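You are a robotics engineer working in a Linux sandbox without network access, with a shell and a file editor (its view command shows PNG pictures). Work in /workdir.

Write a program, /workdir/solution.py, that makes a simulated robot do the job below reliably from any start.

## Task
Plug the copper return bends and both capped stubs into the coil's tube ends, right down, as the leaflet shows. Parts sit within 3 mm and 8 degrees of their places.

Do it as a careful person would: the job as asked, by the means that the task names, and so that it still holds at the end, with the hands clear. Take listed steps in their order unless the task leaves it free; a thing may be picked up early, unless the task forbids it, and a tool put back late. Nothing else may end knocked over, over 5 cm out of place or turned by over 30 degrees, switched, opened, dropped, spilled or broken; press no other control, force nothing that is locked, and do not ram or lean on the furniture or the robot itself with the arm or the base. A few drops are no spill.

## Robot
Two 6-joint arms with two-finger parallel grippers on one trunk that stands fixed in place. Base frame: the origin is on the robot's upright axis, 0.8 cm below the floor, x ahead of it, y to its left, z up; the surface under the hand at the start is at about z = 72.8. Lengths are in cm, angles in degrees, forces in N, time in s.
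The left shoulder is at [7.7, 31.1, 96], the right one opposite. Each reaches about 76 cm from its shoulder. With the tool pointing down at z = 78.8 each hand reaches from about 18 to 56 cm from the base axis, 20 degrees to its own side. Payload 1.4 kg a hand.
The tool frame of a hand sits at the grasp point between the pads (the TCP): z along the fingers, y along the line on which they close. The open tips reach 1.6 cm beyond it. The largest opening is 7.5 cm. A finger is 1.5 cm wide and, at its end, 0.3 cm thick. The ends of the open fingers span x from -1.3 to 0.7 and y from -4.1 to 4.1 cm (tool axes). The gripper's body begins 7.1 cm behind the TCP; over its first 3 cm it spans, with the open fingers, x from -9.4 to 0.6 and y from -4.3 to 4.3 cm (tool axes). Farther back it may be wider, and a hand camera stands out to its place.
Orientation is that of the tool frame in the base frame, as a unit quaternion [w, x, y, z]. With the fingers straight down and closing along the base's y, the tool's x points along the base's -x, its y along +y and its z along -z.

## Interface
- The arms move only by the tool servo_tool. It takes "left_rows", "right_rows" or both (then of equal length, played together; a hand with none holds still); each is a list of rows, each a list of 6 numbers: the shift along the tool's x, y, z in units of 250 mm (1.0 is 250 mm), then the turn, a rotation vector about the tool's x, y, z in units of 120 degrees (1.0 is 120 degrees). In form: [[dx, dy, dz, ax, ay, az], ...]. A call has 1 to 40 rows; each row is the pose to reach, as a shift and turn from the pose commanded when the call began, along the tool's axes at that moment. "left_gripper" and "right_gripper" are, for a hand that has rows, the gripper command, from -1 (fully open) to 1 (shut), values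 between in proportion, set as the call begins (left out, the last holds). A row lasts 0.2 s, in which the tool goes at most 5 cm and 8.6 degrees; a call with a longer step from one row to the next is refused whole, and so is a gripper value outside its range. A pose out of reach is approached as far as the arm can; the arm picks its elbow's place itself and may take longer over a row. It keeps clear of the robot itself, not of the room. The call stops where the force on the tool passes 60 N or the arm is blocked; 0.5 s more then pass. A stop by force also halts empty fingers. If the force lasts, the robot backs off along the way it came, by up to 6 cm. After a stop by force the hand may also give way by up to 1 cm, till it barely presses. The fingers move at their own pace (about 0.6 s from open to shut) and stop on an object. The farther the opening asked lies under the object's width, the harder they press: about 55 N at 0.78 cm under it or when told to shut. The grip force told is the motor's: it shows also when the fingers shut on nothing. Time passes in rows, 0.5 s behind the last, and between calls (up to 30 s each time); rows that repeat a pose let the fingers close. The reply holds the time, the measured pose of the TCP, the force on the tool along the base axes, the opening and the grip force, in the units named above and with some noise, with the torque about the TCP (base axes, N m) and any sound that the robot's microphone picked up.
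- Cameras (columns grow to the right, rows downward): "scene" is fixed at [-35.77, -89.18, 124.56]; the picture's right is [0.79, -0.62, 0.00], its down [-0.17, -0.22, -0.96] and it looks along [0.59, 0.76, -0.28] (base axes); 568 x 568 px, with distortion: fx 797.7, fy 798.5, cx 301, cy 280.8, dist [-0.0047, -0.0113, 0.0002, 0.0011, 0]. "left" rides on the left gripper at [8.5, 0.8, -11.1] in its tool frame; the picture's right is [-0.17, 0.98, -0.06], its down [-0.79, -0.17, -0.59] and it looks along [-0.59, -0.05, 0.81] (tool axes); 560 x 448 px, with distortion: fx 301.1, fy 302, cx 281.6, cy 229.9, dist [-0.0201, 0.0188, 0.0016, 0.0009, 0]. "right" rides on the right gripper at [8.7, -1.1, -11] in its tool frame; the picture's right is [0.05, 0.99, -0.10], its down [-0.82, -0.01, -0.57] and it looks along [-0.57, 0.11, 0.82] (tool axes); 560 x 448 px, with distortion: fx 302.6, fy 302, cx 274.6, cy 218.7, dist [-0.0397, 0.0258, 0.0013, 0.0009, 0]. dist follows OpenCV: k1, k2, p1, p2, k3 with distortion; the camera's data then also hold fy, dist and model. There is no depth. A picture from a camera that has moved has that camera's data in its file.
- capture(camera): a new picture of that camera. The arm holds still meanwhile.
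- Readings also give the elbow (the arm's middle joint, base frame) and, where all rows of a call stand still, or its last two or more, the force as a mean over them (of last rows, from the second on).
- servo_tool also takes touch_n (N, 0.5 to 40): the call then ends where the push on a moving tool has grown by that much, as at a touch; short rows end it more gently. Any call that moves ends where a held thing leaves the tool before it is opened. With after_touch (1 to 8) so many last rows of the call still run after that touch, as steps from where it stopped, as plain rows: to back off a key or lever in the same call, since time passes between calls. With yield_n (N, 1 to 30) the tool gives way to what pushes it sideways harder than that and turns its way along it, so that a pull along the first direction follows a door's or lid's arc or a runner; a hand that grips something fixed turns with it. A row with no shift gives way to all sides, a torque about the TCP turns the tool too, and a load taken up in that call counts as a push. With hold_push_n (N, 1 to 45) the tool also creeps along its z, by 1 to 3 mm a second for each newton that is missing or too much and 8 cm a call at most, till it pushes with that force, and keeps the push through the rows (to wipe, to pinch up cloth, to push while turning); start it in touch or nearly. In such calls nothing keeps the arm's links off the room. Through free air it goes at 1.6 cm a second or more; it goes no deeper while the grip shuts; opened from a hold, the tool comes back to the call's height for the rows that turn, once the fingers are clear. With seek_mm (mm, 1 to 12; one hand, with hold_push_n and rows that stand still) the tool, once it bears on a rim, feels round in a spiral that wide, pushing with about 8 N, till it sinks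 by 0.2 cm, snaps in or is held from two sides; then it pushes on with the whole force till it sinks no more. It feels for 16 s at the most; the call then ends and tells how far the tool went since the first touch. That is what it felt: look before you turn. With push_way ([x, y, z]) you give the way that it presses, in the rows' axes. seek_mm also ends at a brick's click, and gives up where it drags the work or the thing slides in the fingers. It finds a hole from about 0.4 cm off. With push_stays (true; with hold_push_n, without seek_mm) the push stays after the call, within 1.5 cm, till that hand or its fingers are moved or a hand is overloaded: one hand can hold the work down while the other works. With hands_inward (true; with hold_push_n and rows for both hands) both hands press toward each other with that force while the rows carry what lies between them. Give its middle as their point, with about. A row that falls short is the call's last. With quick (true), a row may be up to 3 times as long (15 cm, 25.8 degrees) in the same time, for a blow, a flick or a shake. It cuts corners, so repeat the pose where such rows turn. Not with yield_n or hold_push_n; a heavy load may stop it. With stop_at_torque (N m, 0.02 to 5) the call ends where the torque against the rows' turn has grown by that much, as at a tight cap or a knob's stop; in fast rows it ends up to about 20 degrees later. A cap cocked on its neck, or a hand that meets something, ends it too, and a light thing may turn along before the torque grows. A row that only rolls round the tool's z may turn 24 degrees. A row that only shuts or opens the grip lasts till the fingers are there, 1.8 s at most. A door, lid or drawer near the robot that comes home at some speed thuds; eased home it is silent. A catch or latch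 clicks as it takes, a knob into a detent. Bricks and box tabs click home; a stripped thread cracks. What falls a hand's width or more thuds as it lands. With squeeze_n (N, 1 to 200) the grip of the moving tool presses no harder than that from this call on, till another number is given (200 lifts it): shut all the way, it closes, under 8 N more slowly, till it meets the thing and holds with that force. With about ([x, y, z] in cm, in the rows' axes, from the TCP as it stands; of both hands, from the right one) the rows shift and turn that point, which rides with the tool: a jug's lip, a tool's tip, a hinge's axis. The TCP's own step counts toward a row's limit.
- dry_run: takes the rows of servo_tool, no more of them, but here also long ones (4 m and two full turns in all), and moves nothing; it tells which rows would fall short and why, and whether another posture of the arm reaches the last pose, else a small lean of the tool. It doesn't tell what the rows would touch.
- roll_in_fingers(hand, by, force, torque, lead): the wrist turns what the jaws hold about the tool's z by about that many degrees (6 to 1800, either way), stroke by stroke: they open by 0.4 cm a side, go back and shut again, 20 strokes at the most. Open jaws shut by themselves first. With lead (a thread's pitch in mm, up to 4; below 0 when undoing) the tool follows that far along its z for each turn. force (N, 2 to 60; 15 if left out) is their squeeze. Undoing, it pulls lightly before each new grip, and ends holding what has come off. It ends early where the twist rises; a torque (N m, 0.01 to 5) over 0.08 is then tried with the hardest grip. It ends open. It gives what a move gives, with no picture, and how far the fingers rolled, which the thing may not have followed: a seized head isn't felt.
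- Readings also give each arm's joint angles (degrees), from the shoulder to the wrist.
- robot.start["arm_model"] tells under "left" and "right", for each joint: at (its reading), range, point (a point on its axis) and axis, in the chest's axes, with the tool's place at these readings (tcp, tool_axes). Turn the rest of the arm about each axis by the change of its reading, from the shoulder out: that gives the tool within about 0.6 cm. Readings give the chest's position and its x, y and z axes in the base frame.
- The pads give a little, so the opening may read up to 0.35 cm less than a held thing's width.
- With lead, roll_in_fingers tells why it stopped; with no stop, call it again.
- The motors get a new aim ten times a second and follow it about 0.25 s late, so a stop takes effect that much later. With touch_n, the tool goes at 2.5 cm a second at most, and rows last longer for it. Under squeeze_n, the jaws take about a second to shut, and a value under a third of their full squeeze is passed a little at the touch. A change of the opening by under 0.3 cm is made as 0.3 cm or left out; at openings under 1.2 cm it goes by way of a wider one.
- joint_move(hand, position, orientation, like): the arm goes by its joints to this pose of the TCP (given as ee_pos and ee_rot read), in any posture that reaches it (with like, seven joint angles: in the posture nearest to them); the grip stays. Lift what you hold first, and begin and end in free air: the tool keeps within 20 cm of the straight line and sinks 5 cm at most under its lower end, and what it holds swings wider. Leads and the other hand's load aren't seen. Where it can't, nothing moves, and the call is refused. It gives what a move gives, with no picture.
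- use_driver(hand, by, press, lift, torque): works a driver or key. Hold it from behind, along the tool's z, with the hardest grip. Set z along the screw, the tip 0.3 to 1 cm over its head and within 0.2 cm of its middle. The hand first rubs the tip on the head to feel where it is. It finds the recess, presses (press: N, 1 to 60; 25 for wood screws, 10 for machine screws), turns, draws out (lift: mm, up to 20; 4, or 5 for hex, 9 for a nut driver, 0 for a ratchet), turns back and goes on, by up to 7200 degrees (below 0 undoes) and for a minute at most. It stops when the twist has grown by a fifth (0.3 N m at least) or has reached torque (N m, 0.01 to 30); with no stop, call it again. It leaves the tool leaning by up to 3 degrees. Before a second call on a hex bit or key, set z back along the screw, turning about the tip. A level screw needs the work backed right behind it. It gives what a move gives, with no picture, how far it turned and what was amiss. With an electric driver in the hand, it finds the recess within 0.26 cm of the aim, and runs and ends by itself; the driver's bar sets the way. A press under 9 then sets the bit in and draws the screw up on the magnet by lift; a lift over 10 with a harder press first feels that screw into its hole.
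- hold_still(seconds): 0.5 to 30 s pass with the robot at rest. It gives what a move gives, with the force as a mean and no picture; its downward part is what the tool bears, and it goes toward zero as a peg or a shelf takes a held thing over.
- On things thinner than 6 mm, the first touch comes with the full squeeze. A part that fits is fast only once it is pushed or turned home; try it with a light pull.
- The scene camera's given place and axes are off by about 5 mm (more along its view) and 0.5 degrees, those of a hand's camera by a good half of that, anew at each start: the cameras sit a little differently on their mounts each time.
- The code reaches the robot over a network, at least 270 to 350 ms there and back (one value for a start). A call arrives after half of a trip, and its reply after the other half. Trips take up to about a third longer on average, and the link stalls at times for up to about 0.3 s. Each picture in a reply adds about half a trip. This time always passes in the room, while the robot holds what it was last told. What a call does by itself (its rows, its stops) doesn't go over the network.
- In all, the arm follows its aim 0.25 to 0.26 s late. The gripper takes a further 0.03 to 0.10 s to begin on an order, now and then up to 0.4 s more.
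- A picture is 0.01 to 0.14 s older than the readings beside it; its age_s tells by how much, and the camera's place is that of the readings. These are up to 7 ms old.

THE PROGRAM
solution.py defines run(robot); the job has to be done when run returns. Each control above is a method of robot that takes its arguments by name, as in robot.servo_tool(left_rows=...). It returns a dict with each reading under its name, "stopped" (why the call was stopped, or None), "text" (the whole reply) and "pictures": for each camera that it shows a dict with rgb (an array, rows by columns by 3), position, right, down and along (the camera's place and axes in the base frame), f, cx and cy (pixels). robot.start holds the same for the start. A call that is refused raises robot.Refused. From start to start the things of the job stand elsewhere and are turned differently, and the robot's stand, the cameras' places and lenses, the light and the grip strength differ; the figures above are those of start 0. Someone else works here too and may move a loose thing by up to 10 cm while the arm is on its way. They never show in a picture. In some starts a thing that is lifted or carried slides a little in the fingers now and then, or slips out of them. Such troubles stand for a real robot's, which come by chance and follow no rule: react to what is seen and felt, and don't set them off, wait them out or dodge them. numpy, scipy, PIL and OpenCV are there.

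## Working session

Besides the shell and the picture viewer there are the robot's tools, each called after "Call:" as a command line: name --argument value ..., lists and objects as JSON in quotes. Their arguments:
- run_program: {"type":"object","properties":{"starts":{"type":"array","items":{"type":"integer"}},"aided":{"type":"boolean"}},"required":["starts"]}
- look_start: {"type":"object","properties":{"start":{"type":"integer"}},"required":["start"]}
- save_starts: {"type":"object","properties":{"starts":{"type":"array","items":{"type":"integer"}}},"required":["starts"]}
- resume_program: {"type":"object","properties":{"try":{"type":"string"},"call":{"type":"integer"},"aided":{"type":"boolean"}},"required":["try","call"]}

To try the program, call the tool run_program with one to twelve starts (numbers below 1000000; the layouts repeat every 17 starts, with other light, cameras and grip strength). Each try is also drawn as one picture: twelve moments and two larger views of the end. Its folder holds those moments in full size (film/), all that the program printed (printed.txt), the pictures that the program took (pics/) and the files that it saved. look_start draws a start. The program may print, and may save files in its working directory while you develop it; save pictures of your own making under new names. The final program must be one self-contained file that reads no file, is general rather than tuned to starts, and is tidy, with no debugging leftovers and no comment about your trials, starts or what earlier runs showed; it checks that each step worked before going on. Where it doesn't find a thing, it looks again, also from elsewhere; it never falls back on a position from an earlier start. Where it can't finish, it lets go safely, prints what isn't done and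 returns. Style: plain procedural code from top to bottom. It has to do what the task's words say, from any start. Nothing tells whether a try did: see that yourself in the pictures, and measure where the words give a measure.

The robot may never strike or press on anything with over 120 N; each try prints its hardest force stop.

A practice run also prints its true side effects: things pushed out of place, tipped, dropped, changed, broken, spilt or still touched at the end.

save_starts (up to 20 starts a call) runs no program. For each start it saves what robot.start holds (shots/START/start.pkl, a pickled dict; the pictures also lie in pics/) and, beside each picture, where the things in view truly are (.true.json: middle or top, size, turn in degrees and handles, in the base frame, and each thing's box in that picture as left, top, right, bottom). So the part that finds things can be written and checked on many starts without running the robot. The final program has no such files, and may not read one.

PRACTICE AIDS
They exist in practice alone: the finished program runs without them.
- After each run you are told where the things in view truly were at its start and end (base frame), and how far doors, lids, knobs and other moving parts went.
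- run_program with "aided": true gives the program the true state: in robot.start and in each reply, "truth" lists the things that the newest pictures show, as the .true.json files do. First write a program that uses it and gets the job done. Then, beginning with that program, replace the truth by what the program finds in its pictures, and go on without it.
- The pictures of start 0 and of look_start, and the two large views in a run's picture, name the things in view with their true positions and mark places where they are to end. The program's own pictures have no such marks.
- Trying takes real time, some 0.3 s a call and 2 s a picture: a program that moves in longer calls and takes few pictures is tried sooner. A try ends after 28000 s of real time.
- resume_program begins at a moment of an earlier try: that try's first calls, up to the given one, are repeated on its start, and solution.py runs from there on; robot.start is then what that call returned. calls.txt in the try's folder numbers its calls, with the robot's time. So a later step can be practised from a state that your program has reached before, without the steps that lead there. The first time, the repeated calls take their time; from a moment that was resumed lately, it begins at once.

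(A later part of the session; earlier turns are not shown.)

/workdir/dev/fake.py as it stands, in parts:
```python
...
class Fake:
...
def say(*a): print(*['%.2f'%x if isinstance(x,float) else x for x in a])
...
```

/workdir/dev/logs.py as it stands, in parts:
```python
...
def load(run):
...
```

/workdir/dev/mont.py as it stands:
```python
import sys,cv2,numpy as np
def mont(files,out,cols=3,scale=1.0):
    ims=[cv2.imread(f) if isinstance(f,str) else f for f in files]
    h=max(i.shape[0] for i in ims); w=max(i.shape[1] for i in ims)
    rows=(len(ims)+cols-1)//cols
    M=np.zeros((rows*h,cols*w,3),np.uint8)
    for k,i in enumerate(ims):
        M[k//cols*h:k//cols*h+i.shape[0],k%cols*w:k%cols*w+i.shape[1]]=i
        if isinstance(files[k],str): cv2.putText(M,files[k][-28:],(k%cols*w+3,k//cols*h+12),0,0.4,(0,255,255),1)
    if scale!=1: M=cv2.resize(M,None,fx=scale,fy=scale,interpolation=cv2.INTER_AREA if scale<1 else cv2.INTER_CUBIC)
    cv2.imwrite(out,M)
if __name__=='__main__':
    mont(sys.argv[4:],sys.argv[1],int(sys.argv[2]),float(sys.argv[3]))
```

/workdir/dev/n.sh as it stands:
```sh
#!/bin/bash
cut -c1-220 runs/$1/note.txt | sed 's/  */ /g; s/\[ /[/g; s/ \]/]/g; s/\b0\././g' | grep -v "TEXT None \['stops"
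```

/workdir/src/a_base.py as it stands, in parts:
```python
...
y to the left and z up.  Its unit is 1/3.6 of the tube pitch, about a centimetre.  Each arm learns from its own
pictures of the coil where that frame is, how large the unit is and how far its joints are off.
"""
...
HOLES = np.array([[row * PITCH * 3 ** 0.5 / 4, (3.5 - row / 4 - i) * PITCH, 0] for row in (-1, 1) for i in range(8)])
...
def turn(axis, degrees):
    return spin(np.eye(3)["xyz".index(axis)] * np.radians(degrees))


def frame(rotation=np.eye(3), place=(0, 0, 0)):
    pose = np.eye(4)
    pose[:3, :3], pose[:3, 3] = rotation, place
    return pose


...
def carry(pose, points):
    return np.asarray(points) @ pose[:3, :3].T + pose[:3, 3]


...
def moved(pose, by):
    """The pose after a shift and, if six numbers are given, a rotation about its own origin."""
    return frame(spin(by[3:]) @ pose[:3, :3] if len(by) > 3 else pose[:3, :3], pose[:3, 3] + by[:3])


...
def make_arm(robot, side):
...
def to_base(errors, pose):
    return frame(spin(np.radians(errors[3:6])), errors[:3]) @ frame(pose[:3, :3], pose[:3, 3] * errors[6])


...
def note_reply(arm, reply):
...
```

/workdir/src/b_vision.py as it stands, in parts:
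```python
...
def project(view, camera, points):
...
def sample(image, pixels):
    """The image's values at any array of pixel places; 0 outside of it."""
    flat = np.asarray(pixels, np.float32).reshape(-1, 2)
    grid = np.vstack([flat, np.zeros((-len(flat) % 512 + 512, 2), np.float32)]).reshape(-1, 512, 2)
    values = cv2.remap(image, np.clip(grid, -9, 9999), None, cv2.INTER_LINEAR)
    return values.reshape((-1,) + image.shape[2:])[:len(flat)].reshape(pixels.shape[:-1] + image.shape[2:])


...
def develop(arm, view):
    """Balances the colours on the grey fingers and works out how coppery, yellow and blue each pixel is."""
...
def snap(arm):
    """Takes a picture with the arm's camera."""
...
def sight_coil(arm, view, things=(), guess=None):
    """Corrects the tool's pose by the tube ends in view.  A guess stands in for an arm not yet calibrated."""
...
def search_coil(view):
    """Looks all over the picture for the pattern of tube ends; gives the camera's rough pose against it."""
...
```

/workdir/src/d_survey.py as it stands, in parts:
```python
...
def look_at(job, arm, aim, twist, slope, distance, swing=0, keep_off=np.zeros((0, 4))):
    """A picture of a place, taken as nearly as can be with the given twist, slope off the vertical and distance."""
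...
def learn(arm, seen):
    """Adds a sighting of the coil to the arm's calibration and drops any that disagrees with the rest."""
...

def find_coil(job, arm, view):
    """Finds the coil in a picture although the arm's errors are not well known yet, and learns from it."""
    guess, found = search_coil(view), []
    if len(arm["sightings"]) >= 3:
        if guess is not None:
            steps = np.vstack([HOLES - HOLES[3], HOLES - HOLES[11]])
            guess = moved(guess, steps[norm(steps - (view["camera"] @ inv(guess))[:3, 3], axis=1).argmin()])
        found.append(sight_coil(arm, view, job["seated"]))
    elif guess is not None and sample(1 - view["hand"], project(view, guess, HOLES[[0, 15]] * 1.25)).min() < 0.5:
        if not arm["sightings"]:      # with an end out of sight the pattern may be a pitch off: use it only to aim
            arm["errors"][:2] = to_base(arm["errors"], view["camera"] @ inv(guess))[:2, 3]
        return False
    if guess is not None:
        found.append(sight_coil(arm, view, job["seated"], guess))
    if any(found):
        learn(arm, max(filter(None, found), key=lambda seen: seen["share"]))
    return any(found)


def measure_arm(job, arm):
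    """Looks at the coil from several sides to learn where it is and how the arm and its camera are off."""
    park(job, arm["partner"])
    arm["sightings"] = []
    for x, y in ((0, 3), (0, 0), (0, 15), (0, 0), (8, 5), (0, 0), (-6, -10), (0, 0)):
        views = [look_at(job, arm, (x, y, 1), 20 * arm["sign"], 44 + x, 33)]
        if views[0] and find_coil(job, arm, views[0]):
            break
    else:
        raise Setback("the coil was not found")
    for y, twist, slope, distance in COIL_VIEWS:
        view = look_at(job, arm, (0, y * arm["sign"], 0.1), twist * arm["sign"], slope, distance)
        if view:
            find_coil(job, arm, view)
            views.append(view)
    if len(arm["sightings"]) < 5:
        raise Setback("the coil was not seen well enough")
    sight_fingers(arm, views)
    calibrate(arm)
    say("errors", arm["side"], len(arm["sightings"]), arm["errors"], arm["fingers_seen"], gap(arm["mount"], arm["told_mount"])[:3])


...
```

Call:
run_program --starts '[1,5,7,14,15,16]' --aided true

```text
start 1: the program ran to its end; ended at 138 s after 60 calls; force stops 0; side effects: none; picture: runs/013_start1/film.png
truly, at the start (base frame, cm): return bend middle [40.6, 4.6, 74.4], turned -58.0 degrees; return bend middle [38.5, 14.8, 74.4], turned 54.0 degrees; return bend middle [48.1, 26.5, 74.4], turned 86.0 degrees; return bend middle [52.9, 26.2, 74.4], turned 86.0 degrees; return bend middle [41.7, -27.0, 73.5], turned -2.0 degrees; return bend middle [45.1, -20.7, 74.4], turned 86.0 degrees; return bend middle [48.9, -28.2, 73.5], turned 166.0 degrees; yellow capped inlet stub middle [33.0, -20.7, 76.1], turned 67.0 degrees; blue capped outlet stub middle [32.1, -23.6, 76.1], turned 44.0 degrees; evaporator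 coil middle [49.0, 2.8, 78.9], turned -94.0 degrees; coil job board middle [44.2, 3.1, 72.6], turned -94.0 degrees; coil leaflet middle [64.7, -11.8, 84.9], turned -94.0 degrees; sponge middle [56.1, -45.7, 73.3]
truly, at the end (base frame, cm): return bend middle [40.6, 4.6, 74.4], turned -58.0 degrees; return bend middle [38.5, 14.8, 74.4], turned 54.0 degrees; return bend middle [48.1, 26.5, 74.4], turned 86.0 degrees; return bend middle [52.9, 26.2, 74.4], turned 86.0 degrees; return bend middle [41.7, -27.0, 73.5], turned -2.0 degrees; return bend middle [45.1, -20.7, 74.4], turned 86.0 degrees; return bend middle [48.9, -28.2, 73.5], turned 166.0 degrees; yellow capped inlet stub middle [33.0, -20.7, 76.1], turned 67.0 degrees; blue capped outlet stub middle [32.1, -23.6, 76.1], turned 44.0 degrees; evaporator coil middle [49.0, 2.8, 78.9], turned -94.0 degrees; coil job board middle [44.2, 3.1, 72.6], turned -94.0 degrees; coil leaflet middle [64.7, -11.8, 84.9], turned -94.0 degrees; degreaser spray trigger middle [72.4, -39.4, 94.2], turned to -0.0 degrees (shut 0.0, open 20.0)
truly, parts that move: degreaser spray trigger turns from 0 (shut) to 20 (open) degrees: -0 at the start, -0 to -0 on the way, -0 at the end; long nose pliers handle turns from 0 (shut) to 35 (open) degrees: -0 at the start, -0 to -0 on the way, -0 at the end; bench scale tare button slides from 0 (shut) to 2 (open) mm: -0 at the start, -0 to -0 on the way, -0 at the end
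calls 61 real 126 cpu 7

start 5: the program ran to its end; ended at 155 s after 63 calls; force stops 0; side effects: none; picture: runs/013_start5/film.png
truly, at the start (base frame, cm): return bend middle [41.4, 30.1, 74.2], turned 75.0 degrees; return bend middle [45.3, 29.8, 74.2], turned -59.0 degrees; return bend middle [51.5, 39.0, 74.2], turned 94.0 degrees; return bend middle [56.2, 39.4, 74.2], turned 94.0 degrees; return bend middle [51.6, -15.1, 73.4], turned -84.0 degrees; return bend middle [55.1, -7.2, 74.2], turned 94.0 degrees; return bend middle [61.0, -14.4, 73.4], turned 137.0 degrees; yellow capped inlet stub middle [43.2, -6.6, 75.9], turned -177.0 degrees; blue capped outlet stub middle [43.7, -12.7, 75.9], turned -17.0 degrees
truly, at the end (base frame, cm): return bend middle [41.4, 30.1, 74.2], turned 75.0 degrees; return bend middle [45.3, 29.8, 74.2], turned -59.0 degrees; return bend middle [51.5, 39.0, 74.2], turned 94.0 degrees; return bend middle [56.2, 39.4, 74.2], turned 94.0 degrees; return bend middle [51.6, -15.1, 73.4], turned -84.0 degrees; return bend middle [55.1, -7.2, 74.2], turned 94.0 degrees; return bend middle [61.0, -14.4, 73.4], turned 137.0 degrees; yellow capped inlet stub middle [43.2, -6.6, 75.9], turned -177.0 degrees; blue capped outlet stub middle [43.7, -12.7, 75.9], turned -17.0 degrees; evaporator coil middle [55.6, 16.1, 78.6], turned -86.0 degrees; coil leaflet middle [73.4, 3.9, 84.8], turned -86.0 degrees; coil job board middle [50.9, 15.7, 72.5], turned -86.0 degrees; degreaser spray trigger middle [82.0, -26.7, 94.0], turned to -0.0 degrees (shut 0.0, open 20.0); long nose pliers handle middle [83.9, 16.8, 72.3], turned to -0.0 degrees (shut 0.0, open 35.0); paint brush middle [64.7, 43.4, 72.4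], turned -85.0 degrees
truly, parts that move: long nose pliers handle turns from 0 (shut) to 35 (open) degrees: -0 at the start, -0 to -0 on the way, -0 at the end; degreaser spray trigger turns from 0 (shut) to 20 (open) degrees: -0 at the start, -0 to -0 on the way, -0 at the end
calls 64 real 142 cpu 7

start 7: the program ran to its end; ended at 39 s after 19 calls; force stops 0; side effects: none; picture: runs/013_start7/film.png
truly, at the start (base frame, cm): return bend middle [40.3, 14.6, 75.4], turned -42.0 degrees; return bend middle [44.2, 22.4, 75.4], turned 90.0 degrees; return bend middle [48.3, 28.9, 74.5], turned 16.0 degrees; return bend middle [54.7, 29.3, 74.5], turned -26.0 degrees; return bend middle [44.0, -25.3, 75.4], turned 90.0 degrees; return bend middle [48.9, -25.3, 75.4], turned 90.0 degrees; return bend middle [53.8, -25.3, 75.4], turned 90.0 degrees; yellow capped inlet stub middle [36.2, -20.7, 77.1], turned -159.0 degrees; blue capped outlet stub middle [39.2, -27.5, 77.1], turned -22.0 degrees; evaporator coil middle [51.4, -1.5, 80.0], turned -90.0 degrees; coil job board middle [46.5, -1.5, 73.6], turned -90.0 degrees; coil leaflet middle [68.0, -15.0, 85.9], turned -90.0 degrees
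truly, at the end (base frame, cm): return bend middle [40.3, 14.6, 75.4], turned -42.0 degrees; return bend middle [44.2, 22.4, 75.4], turned 90.0 degrees; return bend middle [48.3, 28.9, 74.5], turned 16.0 degrees; return bend middle [54.7, 29.3, 74.5], turned -26.0 degrees; return bend middle [44.0, -25.3, 75.4], turned 90.0 degrees; return bend middle [48.9, -25.3, 75.4], turned 90.0 degrees; return bend middle [53.8, -25.3, 75.4], turned 90.0 degrees; yellow capped inlet stub middle [36.2, -20.7, 77.1], turned -159.0 degrees; blue capped outlet stub middle [39.2, -27.5, 77.1], turned -22.0 degrees; evaporator coil middle [51.4, -1.5, 80.0], turned -90.0 degrees; coil job board middle [46.5, -1.5, 73.6], turned -90.0 degrees; paint brush middle [62.7, 25.7, 73.5], turned -83.0 degrees; wire brush middle [70.4, 22.7, 74.6], turned -82.0 degrees; coil leaflet middle [68.0, -15.0, 85.9], turned -90.0 degrees; sponge middle [62.1, -48.1, 74.3]; nut driver middle [83.7, 22.2, 74.1], turned -100.0 degrees
truly, parts that move: degreaser spray trigger turns from 0 (shut) to 20 (open) degrees: -0 at the start, -0 to -0 on the way, -0 at the end
Traceback (most recent call last):
  File "solution.py", line 985, in run
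    try: _run(Spy(robot))
         ~~~~^^^^^^^^^^^^
  File "solution.py", line 954, in run
    measure_arm(job,arm);V+=[(arm['side'],slim(v)) for v in scan_side(job,arm)]
    ~~~~~~~~~~~^^^^^^^^^
  File "solution.py", line 926, in measure_arm
    raise Setback("the coil was not seen well enough")
<run_path>.Setback: the coil was not seen well enough

calls 20 real 35 cpu 1

start 14: the program ran to its end; ended at 111 s after 52 calls; force stops 0; side effects: none; picture: runs/013_start14/film.png
truly, at the start (base frame, cm): return bend middle [30.6, 25.3, 73.5], turned 52.0 degrees; return bend middle [36.9, 39.8, 73.9], turned 95.0 degrees; return bend middle [41.6, 40.2, 73.9], turned 95.0 degrees; return bend middle [40.2, 47.9, 73.0], turned -5.0 degrees; return bend middle [38.4, 1.9, 73.9], turned 49.0 degrees; return bend middle [46.0, -13.1, 73.0], turned 3.0 degrees; return bend middle [50.3, -4.8, 73.9], turned 95.0 degrees; yellow capped inlet stub middle [34.0, -6.3, 75.5], turned 33.0 degrees; blue capped outlet stub middle [35.6, -14.3, 74.7], turned -96.0 degrees; evaporator coil middle [45.9, 17.7, 78.3], turned -85.0 degrees; coil job board middle [41.3, 17.3, 72.2], turned -85.0 degrees; paint brush middle [54.9, 45.8, 72.0], turned -78.0 degrees; sponge middle [58.9, -25.8, 72.9]; coil leaflet middle [63.9, 5.8, 84.5], turned -85.0 degrees; wire brush middle [63.4, 42.4, 73.2], turned -70.0 degrees
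truly, at the end (base frame, cm): return bend middle [30.6, 25.3, 73.5], turned 52.0 degrees; return bend middle [36.9, 39.8, 73.9], turned 95.0 degrees; return bend middle [41.6, 40.2, 73.9], turned 95.0 degrees; return bend middle [40.2, 47.9, 73.0], turned -5.0 degrees; return bend middle [38.4, 1.9, 73.9], turned 49.0 degrees; return bend middle [46.0, -13.1, 73.0], turned 3.0 degrees; return bend middle [50.3, -4.8, 73.9], turned 95.0 degrees; yellow capped inlet stub middle [34.0, -6.3, 75.5], turned 33.0 degrees; blue capped outlet stub middle [35.6, -14.3, 74.7], turned -96.0 degrees; evaporator coil middle [45.9, 17.7, 78.3], turned -85.0 degrees; coil job board middle [41.3, 17.3, 72.2], turned -85.0 degrees; coil leaflet middle [63.9, 5.8, 84.5], turned -85.0 degrees; paint brush middle [54.9, 45.8, 72.0], turned -78.0 degrees; wire brush middle [63.4, 42.4, 73.2], turned -70.0 degrees; sponge middle [58.9, -25.8, 72.9]; funnel middle [80.6, -8.9, 78.1], turned -87.0 degrees
truly, parts that move: long nose pliers handle turns from 0 (shut) to 35 (open) degrees: -0 at the start, -0 to -0 on the way, -0 at the end; degreaser spray trigger turns from 0 (shut) to 20 (open) degrees: -0 at the start, -0 to -0 on the way, -0 at the end
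Traceback (most recent call last):
  File "solution.py", line 985, in run
    try: _run(Spy(robot))
         ~~~~^^^^^^^^^^^^
  File "solution.py", line 954, in run
    measure_arm(job,arm);V+=[(arm['side'],slim(v)) for v in scan_side(job,arm)]
    ~~~~~~~~~~~^^^^^^^^^
  File "solution.py", line 926, in measure_arm
    raise Setback("the coil was not seen well enough")
<run_path>.Setback: the coil was not seen well enough

calls 53 real 102 cpu 5

start 15: the program ran to its end; ended at 145 s after 60 calls; force stops 0; side effects: none; picture: runs/013_start15/film.png
truly, at the start (base frame, cm): return bend middle [35.5, 2.2, 73.9], turned -98.0 degrees; return bend middle [43.2, 14.7, 73.9], turned 83.0 degrees; return bend middle [48.0, 14.1, 73.9], turned 83.0 degrees; return bend middle [52.8, 13.5, 73.9], turned 83.0 degrees; return bend middle [37.4, -32.5, 73.9], turned 83.0 degrees; return bend middle [41.8, -38.3, 73.9], turned 157.0 degrees; return bend middle [47.0, -33.7, 73.9], turned 83.0 degrees; yellow capped inlet stub middle [33.9, -25.0, 75.6], turned -10.0 degrees; blue capped outlet stub middle [30.3, -38.8, 74.7], turned 123.0 degrees; evaporator coil middle [47.5, -9.8, 78.5], turned -97.0 degrees; coil job board middle [42.7, -9.2, 72.1], turned -97.0 degrees; coil leaflet middle [62.4, -25.2, 84.4], turned -97.0 degrees; sponge middle [50.3, -50.9, 72.8]
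truly, at the end (base frame, cm): return bend middle [35.5, 2.2, 73.9], turned -98.0 degrees; return bend middle [43.2, 14.7, 73.9], turned 83.0 degrees; return bend middle [48.0, 14.1, 73.9], turned 83.0 degrees; return bend middle [52.8, 13.5, 73.9], turned 83.0 degrees; return bend middle [37.4, -32.5, 73.9], turned 83.0 degrees; return bend middle [41.8, -38.3, 73.9], turned 157.0 degrees; return bend middle [47.0, -33.7, 73.9], turned 83.0 degrees; yellow capped inlet stub middle [33.9, -25.0, 75.6], turned -10.0 degrees; blue capped outlet stub middle [30.3, -38.8, 74.7], turned 123.0 degrees; evaporator coil middle [47.5, -9.8, 78.5], turned -97.0 degrees; coil job board middle [42.7, -9.2, 72.1], turned -97.0 degrees; coil leaflet middle [62.4, -25.2, 84.4], turned -97.0 degrees; thermostat dial middle [35.1, 82.5, 84.6], turned to -50.0 degrees (shut -50.0, open 50.0); sponge middle [50.3, -50.9, 72.8]; long nose pliers handle middle [74.4, -19.7, 71.9], turned to -0.0 degrees (shut 0.0, open 35.0); wiring loom middle [58.9, 72.8, 80.6]
truly, parts that move: degreaser spray trigger turns from 0 (shut) to 20 (open) degrees: -0 at the start, -0 to -0 on the way, -0 at the end; thermostat dial turns from -50 (shut) to 50 (open) degrees: -50 at the start, -50 to -50 on the way, -50 at the end; long nose pliers handle turns from 0 (shut) to 35 (open) degrees: -0 at the start, -0 to -0 on the way, -0 at the end
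calls 61 real 136 cpu 7

start 16: the program ran to its end; ended at 148 s after 60 calls; force stops 0; side effects: none; picture: runs/013_start16/film.png
truly, at the start (base frame, cm): return bend middle [42.5, 8.1, 73.8], turned 114.0 degrees; return bend middle [50.4, 20.4, 73.8], turned 84.0 degrees; return bend middle [55.1, 19.9, 73.8], turned 84.0 degrees; return bend middle [59.9, 19.4, 73.8], turned 84.0 degrees; return bend middle [45.4, -26.1, 73.8], turned 84.0 degrees; return bend middle [52.5, -34.3, 72.9], turned 176.0 degrees; return bend middle [54.9, -27.1, 73.8], turned 84.0 degrees; yellow capped inlet stub middle [41.9, -18.6, 75.4], turned 43.0 degrees; blue capped outlet stub middle [38.2, -23.0, 75.4], turned 20.0 degrees
truly, at the end (base frame, cm): return bend middle [42.5, 8.1, 73.8], turned 114.0 degrees; return bend middle [50.4, 20.4, 73.8], turned 84.0 degrees; return bend middle [55.1, 19.9, 73.8], turned 84.0 degrees; return bend middle [59.9, 19.4, 73.8], turned 84.0 degrees; return bend middle [45.4, -26.1, 73.8], turned 84.0 degrees; return bend middle [54.9, -27.1, 73.8], turned 84.0 degrees; yellow capped inlet stub middle [41.9, -18.6, 75.4], turned 43.0 degrees; blue capped outlet stub middle [38.2, -23.0, 75.4], turned 20.0 degrees; evaporator coil middle [55.0, -3.6, 78.3], turned -96.0 degrees; coil job board middle [50.3, -3.1, 72.0], turned -96.0 degrees; coil leaflet middle [70.2, -18.8, 84.3], turned -96.0 degrees; degreaser spray trigger middle [74.0, -44.9, 93.6], turned to -0.0 degrees (shut 0.0, open 20.0)
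truly, parts that move: degreaser spray trigger turns from 0 (shut) to 20 (open) degrees: -0 at the start, -0 to -0 on the way, -0 at the end; long nose pliers handle turns from 0 (shut) to 35 (open) degrees: -0 at the start, -0 to -0 on the way, -0 at the end
calls 61 real 133 cpu 7
```

```bash
cd /workdir && for s in 1 5 7 14 15 16; do echo == $s; dev/n.sh 013_start$s; done; cat > dev/t20.py <<'E'
import sys;sys.path.insert(0,'dev')
from fake import *
L=pickle.load(open('runs/%s/log.pkl'%sys.argv[1],'rb'));a,b=int(sys.argv[2]),int(sys.argv[3]);sc=float(sys.argv[4]);nc=int(sys.argv[5])
ims=[]
for i,(n,k,r,t) in enumerate(L):
    if n=='capture' and a<=i<=b:
        im=cv2.resize(np.ascontiguousarray(list(r['pictures'].values())[0]['rgb'][...,::-1]),None,fx=sc,fy=sc,interpolation=cv2.INTER_AREA)
        cv2.putText(im,f"{i} {k['camera'][0]}",(3,14),0,.5,(0,255,255),1);ims.append(im)
print(len(ims));mont(ims,'v/a.png',nc)
E
OMP_NUM_THREADS=1 python3 dev/t20.py 013_start7 0 99 .55 3; cp v/a.png v/b.png;  OMP_NUM_THREADS=1 python3 dev/t20.py 013_start14 32 99 .55 4
```

```text
== 1
[19] errors left 9 [49.2 2.81 85.46 -.2 .49 -3.82 1.03 -.69 -.22 -.29 .59 .81 .07 .05 .28 .68 .73 .59] True [-.03 -.05 -.43]
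[48] errors right 9 [47. 2.63 85.96 .04 .34 -3.1 1.04 -1.08 -.34 5.6 .38 -2.8 .09 .04 .12 .73 .81 .47] True [-.26 .34 .02]
== 5
[21] errors left 9 [55.09 17.2 85.15 .08 .41 5.3 1.01 -1.07 -.14 1.95 3.58 1.14 .08 .05 .29 .73 .62 .4] True [-.28 -.06 -.25]
[51] errors right 9 [55.58 15.86 85.33 .21 .24 4.48 1. -.96 .05 .09 .61 1.26 .06 .05 .34 .69 .84 .66] True [.18 .17 -.56]
== 7

== 14
[21] errors left 9 [45.19 17.63 84.6 -.32 .5 4.74 .99 -.91 .26 1.26 -.73 -2.72 .07 .05 .16 .76 .82 .6] True [.28 .29 -.22]
== 15
[19] errors left 9 [47.12 -9.66 85.22 -.36 .62 -7.04 1.03 -.92 .34 .6 .44 .15 .07 .05 .22 .68 .78 .6] True [-.36 .13 .16]
[48] errors right 9 [48.54 -9.15 84.89 .09 .11 -6.36 1.04 -.86 -.38 -2.49 -2.22 -1.99 .09 .06 .15 .67 .88 .85] True [.23 .4 -.36]
== 16
[19] errors left 9 [54.45 -3.22 85.41 -.3 .45 -5.97 1.02 -1.14 -.55 2.3 .64 -4.07 .07 .04 .31 .78 .86 .34] True [.18 .17 -.09]
[48] errors right 9 [54.28 -4.26 84.91 .1 .25 -6.23 1.02 -1.16 .16 2.1 2.01 -.06 .06 .05 .2 .63 .83 .57] True [-.2 .26 -.2]
9
10
```

View /workdir/v/b.png

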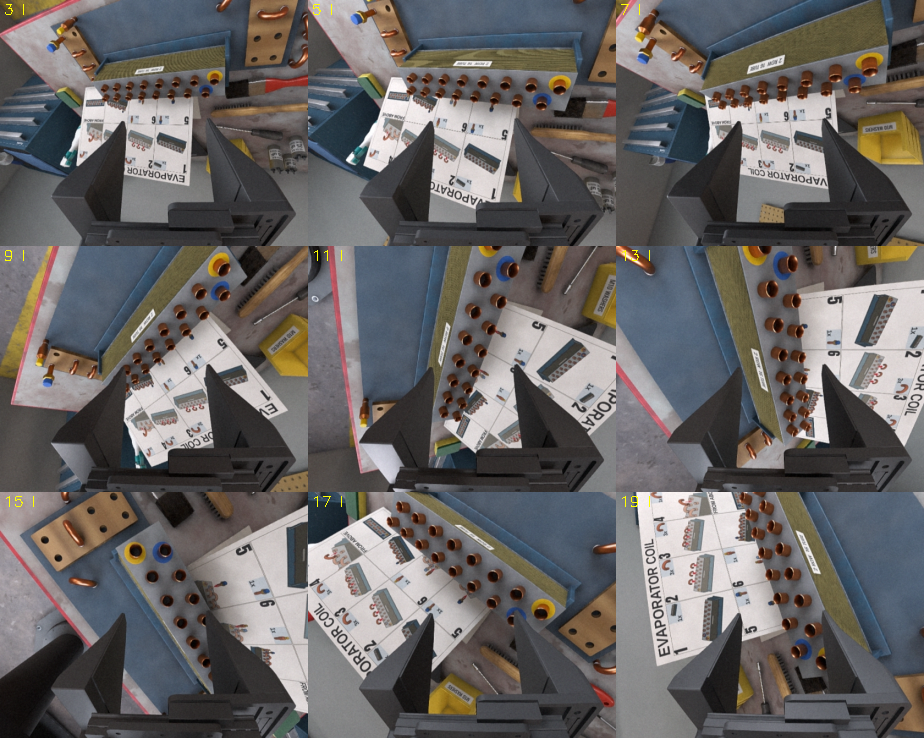

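View /workdir/v/a.png

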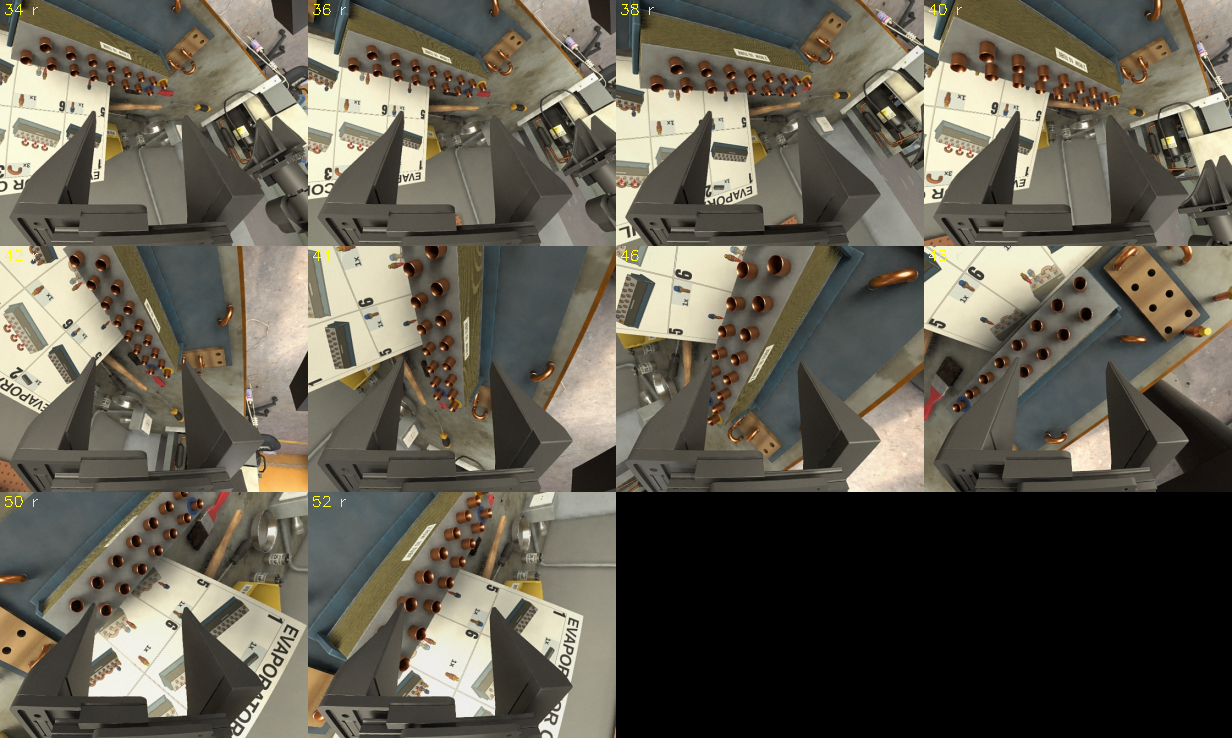

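```bash
cd /workdir && python3 - <<'E'
s=open('src/d_survey.py').read()
old=s[s.index("def find_coil"):s.index("def measure_arm")]
new='''def find_coil(job, arm, view):
    """Finds the coil in a picture although the arm's errors are not well known yet, and learns from it."""
    guess, sure = search_coil(view), len(arm["sightings"]) >= 3
    found = [sight_coil(arm, view, job["seated"])] if sure else []
    if guess is not None:
        offset = view["camera"] @ inv(guess)
        whole = sample(1 - view["hand"], project(view, guess, HOLES[[0, 15]] * 1.22)).min() > 0.5
        if not whole and not arm["sightings"]:      # the pattern may be a pitch off, so it only serves to aim better
            arm["errors"][:2] = to_base(arm["errors"], offset)[:2, 3]
            return False
        if sure or not whole:
            steps = np.vstack([HOLES - HOLES[3], HOLES - HOLES[11]])
            guess = moved(guess, steps[norm(steps - offset[:3, 3], axis=1).argmin()])
        found.append(sight_coil(arm, view, job["seated"], guess))
    if any(found):
        learn(arm, max(filter(None, found), key=lambda seen: seen["share"]))
    return any(found)


'''
s=s.replace(old,new)
s=s.replace('''    for x, y in ((0, 3), (0, 0), (0, 15), (0, 0), (8, 5), (0, 0), (-6, -10), (0, 0)):
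        views = [look_at(job, arm, (x, y, 1), 20 * arm["sign"], 44 + x, 33)]''','''    for x, y in ((0, 3), (0, 4), (0, 15), (0, 2), (8, 5), (0, 6), (-6, -10), (0, 0)):
        views = [look_at(job, arm, (x, y * arm["sign"], 1), 20 * arm["sign"], 44 + x, 33)]''')
open('src/d_survey.py','w').write(s)
E
cat > dev/t21.py <<'E'
import sys;sys.path.insert(0,'dev')
from fake import *
for run,rng in(('013_start7',[(0,20)]),('013_start14',[(0,22),(33,60)]),('012_start14',[(0,20)]),('012_start4',[(0,20),(31,49)])):
    L=pickle.load(open(f'runs/{run}/log.pkl','rb'));rb=Fake(L);arms=[make_arm(rb,s) for s in('left','right')];arms[0]['partner'],arms[1]['partner']=arms[::-1]
    job=dict(arms=arms,loose=[],seated=[]);o=[]
    for i,(n,k,r,t) in enumerate(L):
        rb.i=i
        if n=='servo_tool':
            for a in arms: note_reply(a,r)
        if n=='capture' and any(a<=i<b for a,b in rng):
            a=arms[k['camera']=='right'];o.append(k['camera'][0]+str(int(find_coil(job,a,snap(a)))))
    print(run,*o,[len(a['sightings']) for a in arms],[a['errors'][:2] for a in arms])
E
OMP_NUM_THREADS=1 python3 dev/t21.py
cat > dev/t22.py <<'E'
import sys;sys.path.insert(0,'dev')
from fake import *
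ims=[]
for f in sorted(glob.glob('runs/01[23]_*/leaflet.pkl')):
    v=pickle.load(open(f,'rb'));im=cv2.resize(np.ascontiguousarray(v['rgb'][::-1,::-1,::-1]),None,fx=.5,fy=.5,interpolation=cv2.INTER_AREA);cv2.putText(im,f[9:16],(3,14),0,.5,(0,255,255),1);ims.append(im)
mont(ims,'v/a.png',5)
E
OMP_NUM_THREADS=1 python3 dev/t22.py
```

```text
013_start7 l1 l1 l0 l1 l1 l1 l1 l1 l1 [8, 0] [array([52.54, -1.46]), array([52.54, -1.46])]
013_start14 l0 l1 l1 l1 l1 l1 l1 l1 l1 l1 r1 r1 r1 r1 r1 r1 r1 r1 r1 r1 [9, 10] [array([45.01, 17.66]), array([44.95, 18.02])]
012_start14 l0 l1 l1 l1 l1 l1 l1 l1 l1 [8, 0] [array([45.03, 17.67]), array([45.03, 17.67])]
012_start4 l0 l1 l1 l1 l1 l1 l1 l1 l1 r1 r1 r0 r1 r1 r1 r1 r1 r1 [8, 8] [array([58.05, 11.53]), array([56.02, 12.33])]
```

View /workdir/v/a.png

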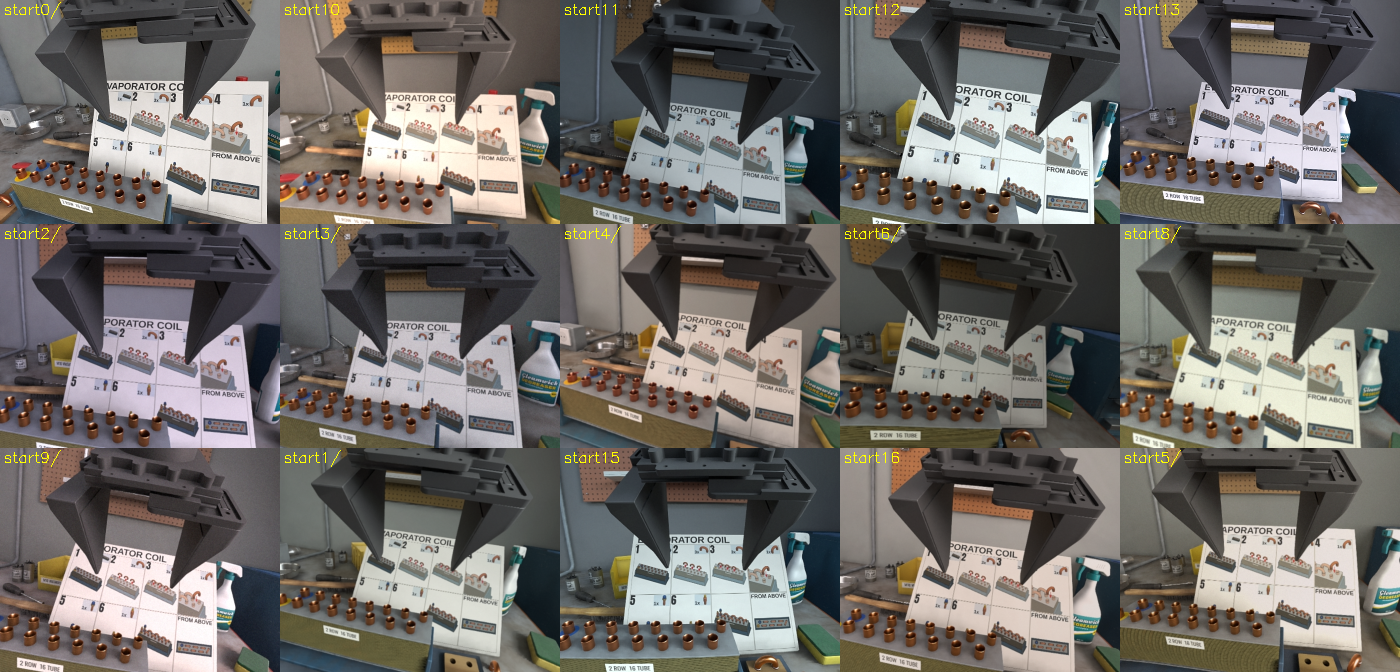

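```bash
cd /workdir && cat > dev/t22.py <<'E'
import sys;sys.path.insert(0,'dev')
from fake import *
ims=[];S=cv2.SIFT_create()
ld=lambda f:cv2.resize(np.ascontiguousarray(pickle.load(open(f,'rb'))['rgb'][::-1,::-1,::-1]),None,fx=2,fy=2,interpolation=cv2.INTER_CUBIC)
ref=ld('runs/013_start15/leaflet.pkl');m=np.zeros(ref.shape[:2],np.uint8);m[350:700,330:850]=1;m[700:830,660:880]=1;k0,d0=S.detectAndCompute(ref,m);A=[]
for f in sorted(glob.glob('runs/01[23]_*/leaflet.pkl')):
    im=ld(f);k,d=S.detectAndCompute(im,None);M=[a for a,b in cv2.BFMatcher().knnMatch(d0,d,k=2) if a.distance<.8*b.distance]
    H,_=cv2.findHomography(np.float32([k[a.trainIdx].pt for a in M]),np.float32([k0[a.queryIdx].pt for a in M]),cv2.RANSAC,2)
    w=cv2.warpPerspective(im,H,ref.shape[1::-1],flags=cv2.INTER_CUBIC);w=np.uint8(np.clip(w*(230/np.percentile(w[560:620,400:800].reshape(-1,3),70,0)),0,255));A.append(w)
    ims.append(cv2.resize(w[470:650,400:870],None,fx=.8,fy=.8,interpolation=cv2.INTER_AREA))
mont(ims,'v/a.png',3);cv2.imwrite('v/b.png',cv2.resize(np.uint8(np.median(A,0))[340:850,300:910],None,fx=1.5,fy=1.5,interpolation=cv2.INTER_CUBIC))
E
OMP_NUM_THREADS=1 python3 dev/t22.py
```

```text
(no output)
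```

View /workdir/v/a.png

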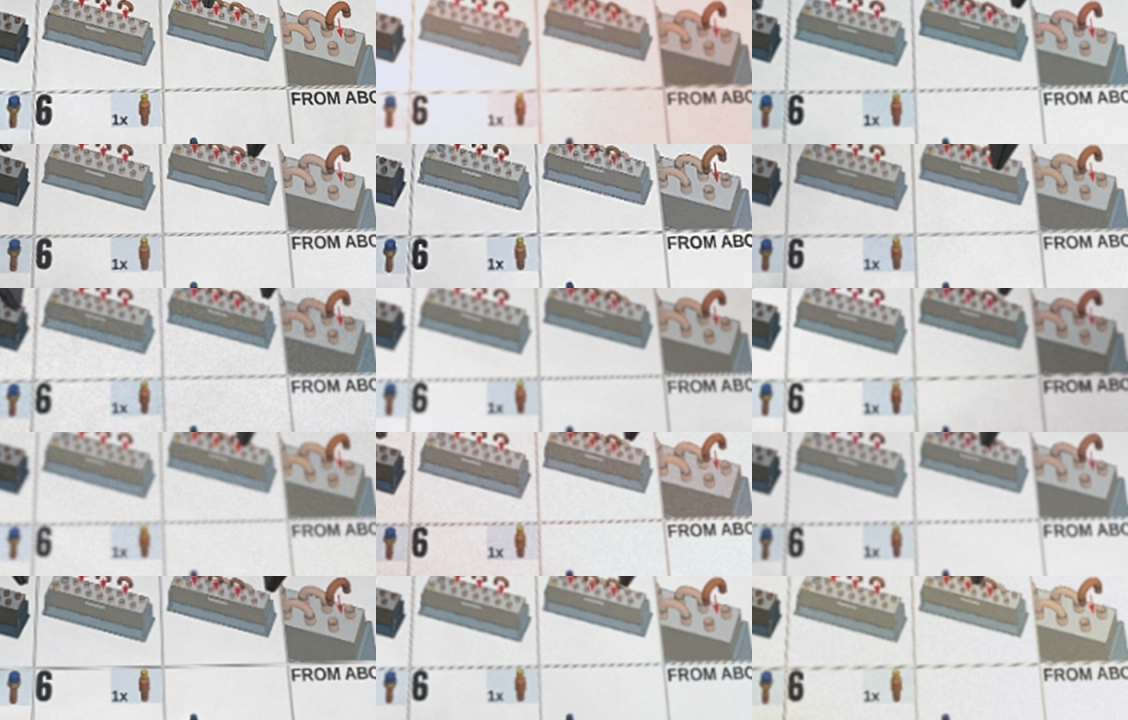

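View /workdir/v/b.png

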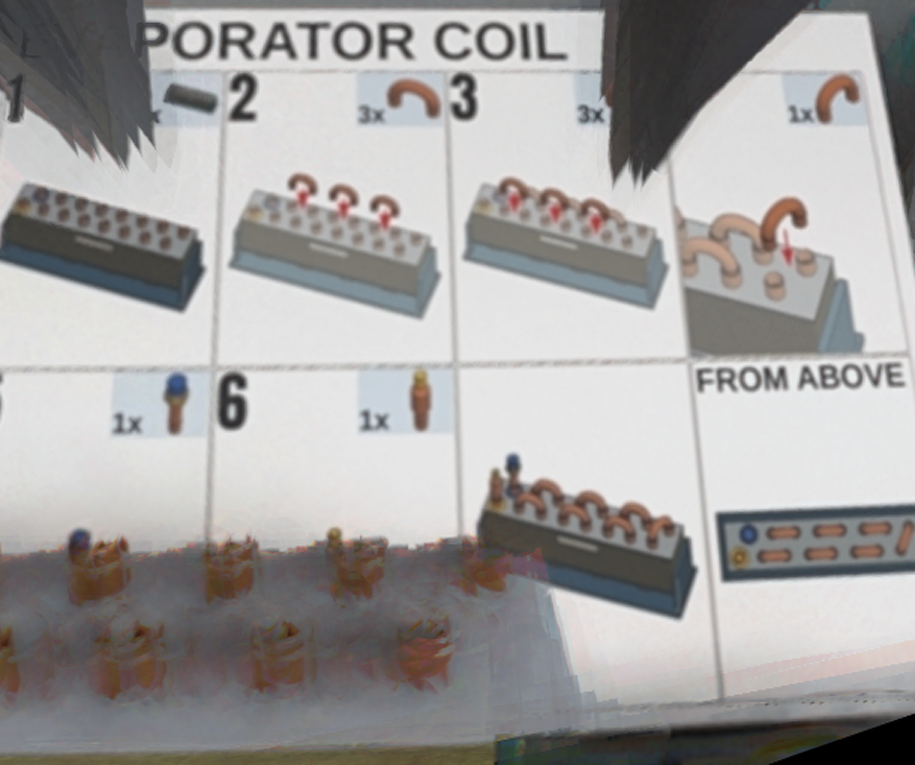

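```bash
cd /workdir && cat >> dev/fake.py <<'E'
def load_survey(run):
    L=pickle.load(open(f'runs/{run}/log.pkl','rb'));V,A=pickle.load(open(f'runs/{run}/views.pkl','rb'))
    A['left']['partner'],A['right']['partner']=A['right'],A['left']
    for s,v in V: develop(A[s],v);v['side']=s
    return [v for s,v in V],A,log_truth(L)
def log_truth(L):
    S={}
    for n,k,r,t in L:
        if not isinstance(r,str):
            for t in r.get('truth') or []: S[(t['name'],)+tuple(np.round(np.array(t['centre'])))]=t
    c=[t for t in S.values() if 'evap' in t['name']][0];sc=c['size'][0]/32.75
    C=frame(turn('z',c['yaw']+90),np.r_[c['centre'][:2],c['foot_top_z'][1]]);T=[]
    for t in S.values():
        if ('bend' in t['name'] or 'stub' in t['name']):
            p=carry(inv(C),t['centre'])/sc
            if all(norm(p-u['mid'])>1.5 for u in T): T.append(dict(kind=t['name'].split()[0].replace('return','bend'),mid=p,yaw=t['yaw']-c['yaw'],tilt=t['tilt'],foot=(t['foot_top_z'][0]-C[2,3])/sc,size=np.array(t['size'])/sc))
    return T
E
cat > dev/t23.py <<'E'
import sys;sys.path.insert(0,'dev')
from fake import *
V,A,T=load_survey(sys.argv[1])
mont([cv2.resize(np.ascontiguousarray(v['rgb'][:330,:,::-1]),None,fx=.62,fy=.62,interpolation=cv2.INTER_AREA) for v in V],'v/a.png',4)
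for t in T: say(t['kind'],t['mid'],t['yaw'],t['tilt'],t['foot'])
E
OMP_NUM_THREADS=1 python3 dev/t23.py 012_start10
```

```text
bend [-15.73  10.38 -11.11] -17.00 14 -13.50
bend [ -8.71  10.54 -10.73] -4.00 0 -12.54
bend [ -2.62  23.12 -10.73] 180.00 0 -12.54
bend [ -9.47 -15.25 -10.73] -6.00 0 -12.54
bend [ -6.73 -30.36 -12.83] 88.00 91 -13.50
bend [ -2.09 -31.42 -12.83] 19.00 91 -13.50
yellow [-15.88 -15.63  -9.96] 78.00 0 -13.41
blue [-14.15 -20.17  -9.1 ] -78.00 0 -12.54
bend [  2.09  23.14 -10.73] 180.00 0 -12.54
```

View /workdir/v/a.png

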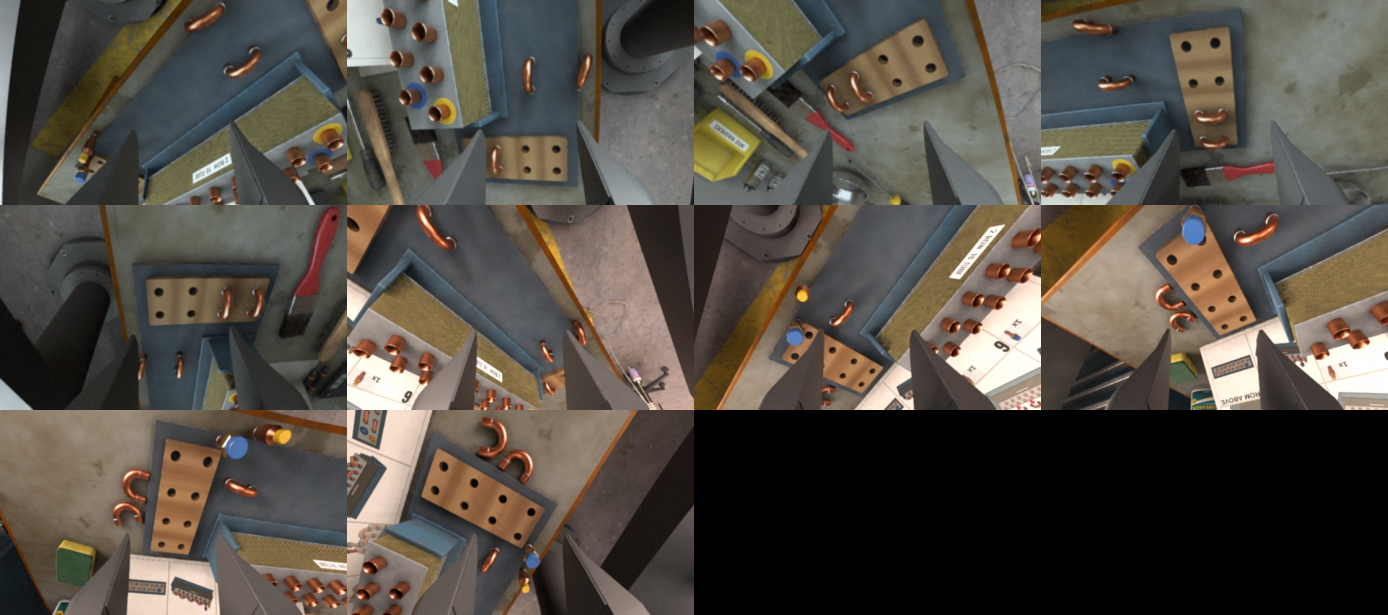

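```bash
cd /workdir && cat > dev/t23.py <<'E'
import sys;sys.path.insert(0,'dev')
from fake import *
ims=[]
for run,idx in(('012_start10',(3,8)),('012_start4',(4,8)),('012_start6',(3,)),('013_start16',(8,))):
    V,A,T=load_survey(run)
    for i in idx:
        v=V[i];t=v['tones'][:330];g=np.uint8(np.clip(np.dstack([t[...,0]+t[...,2],t[...,0]+t[...,1],t[...,0]])/1.3,0,1)*255)
        ims+=[cv2.resize(np.ascontiguousarray(x),None,fx=.62,fy=.62,interpolation=cv2.INTER_AREA) for x in(v['rgb'][:330,:,::-1],g)]
mont(ims,'v/a.png',4)
E
OMP_NUM_THREADS=1 python3 dev/t23.py
```

```text
(no output)
```

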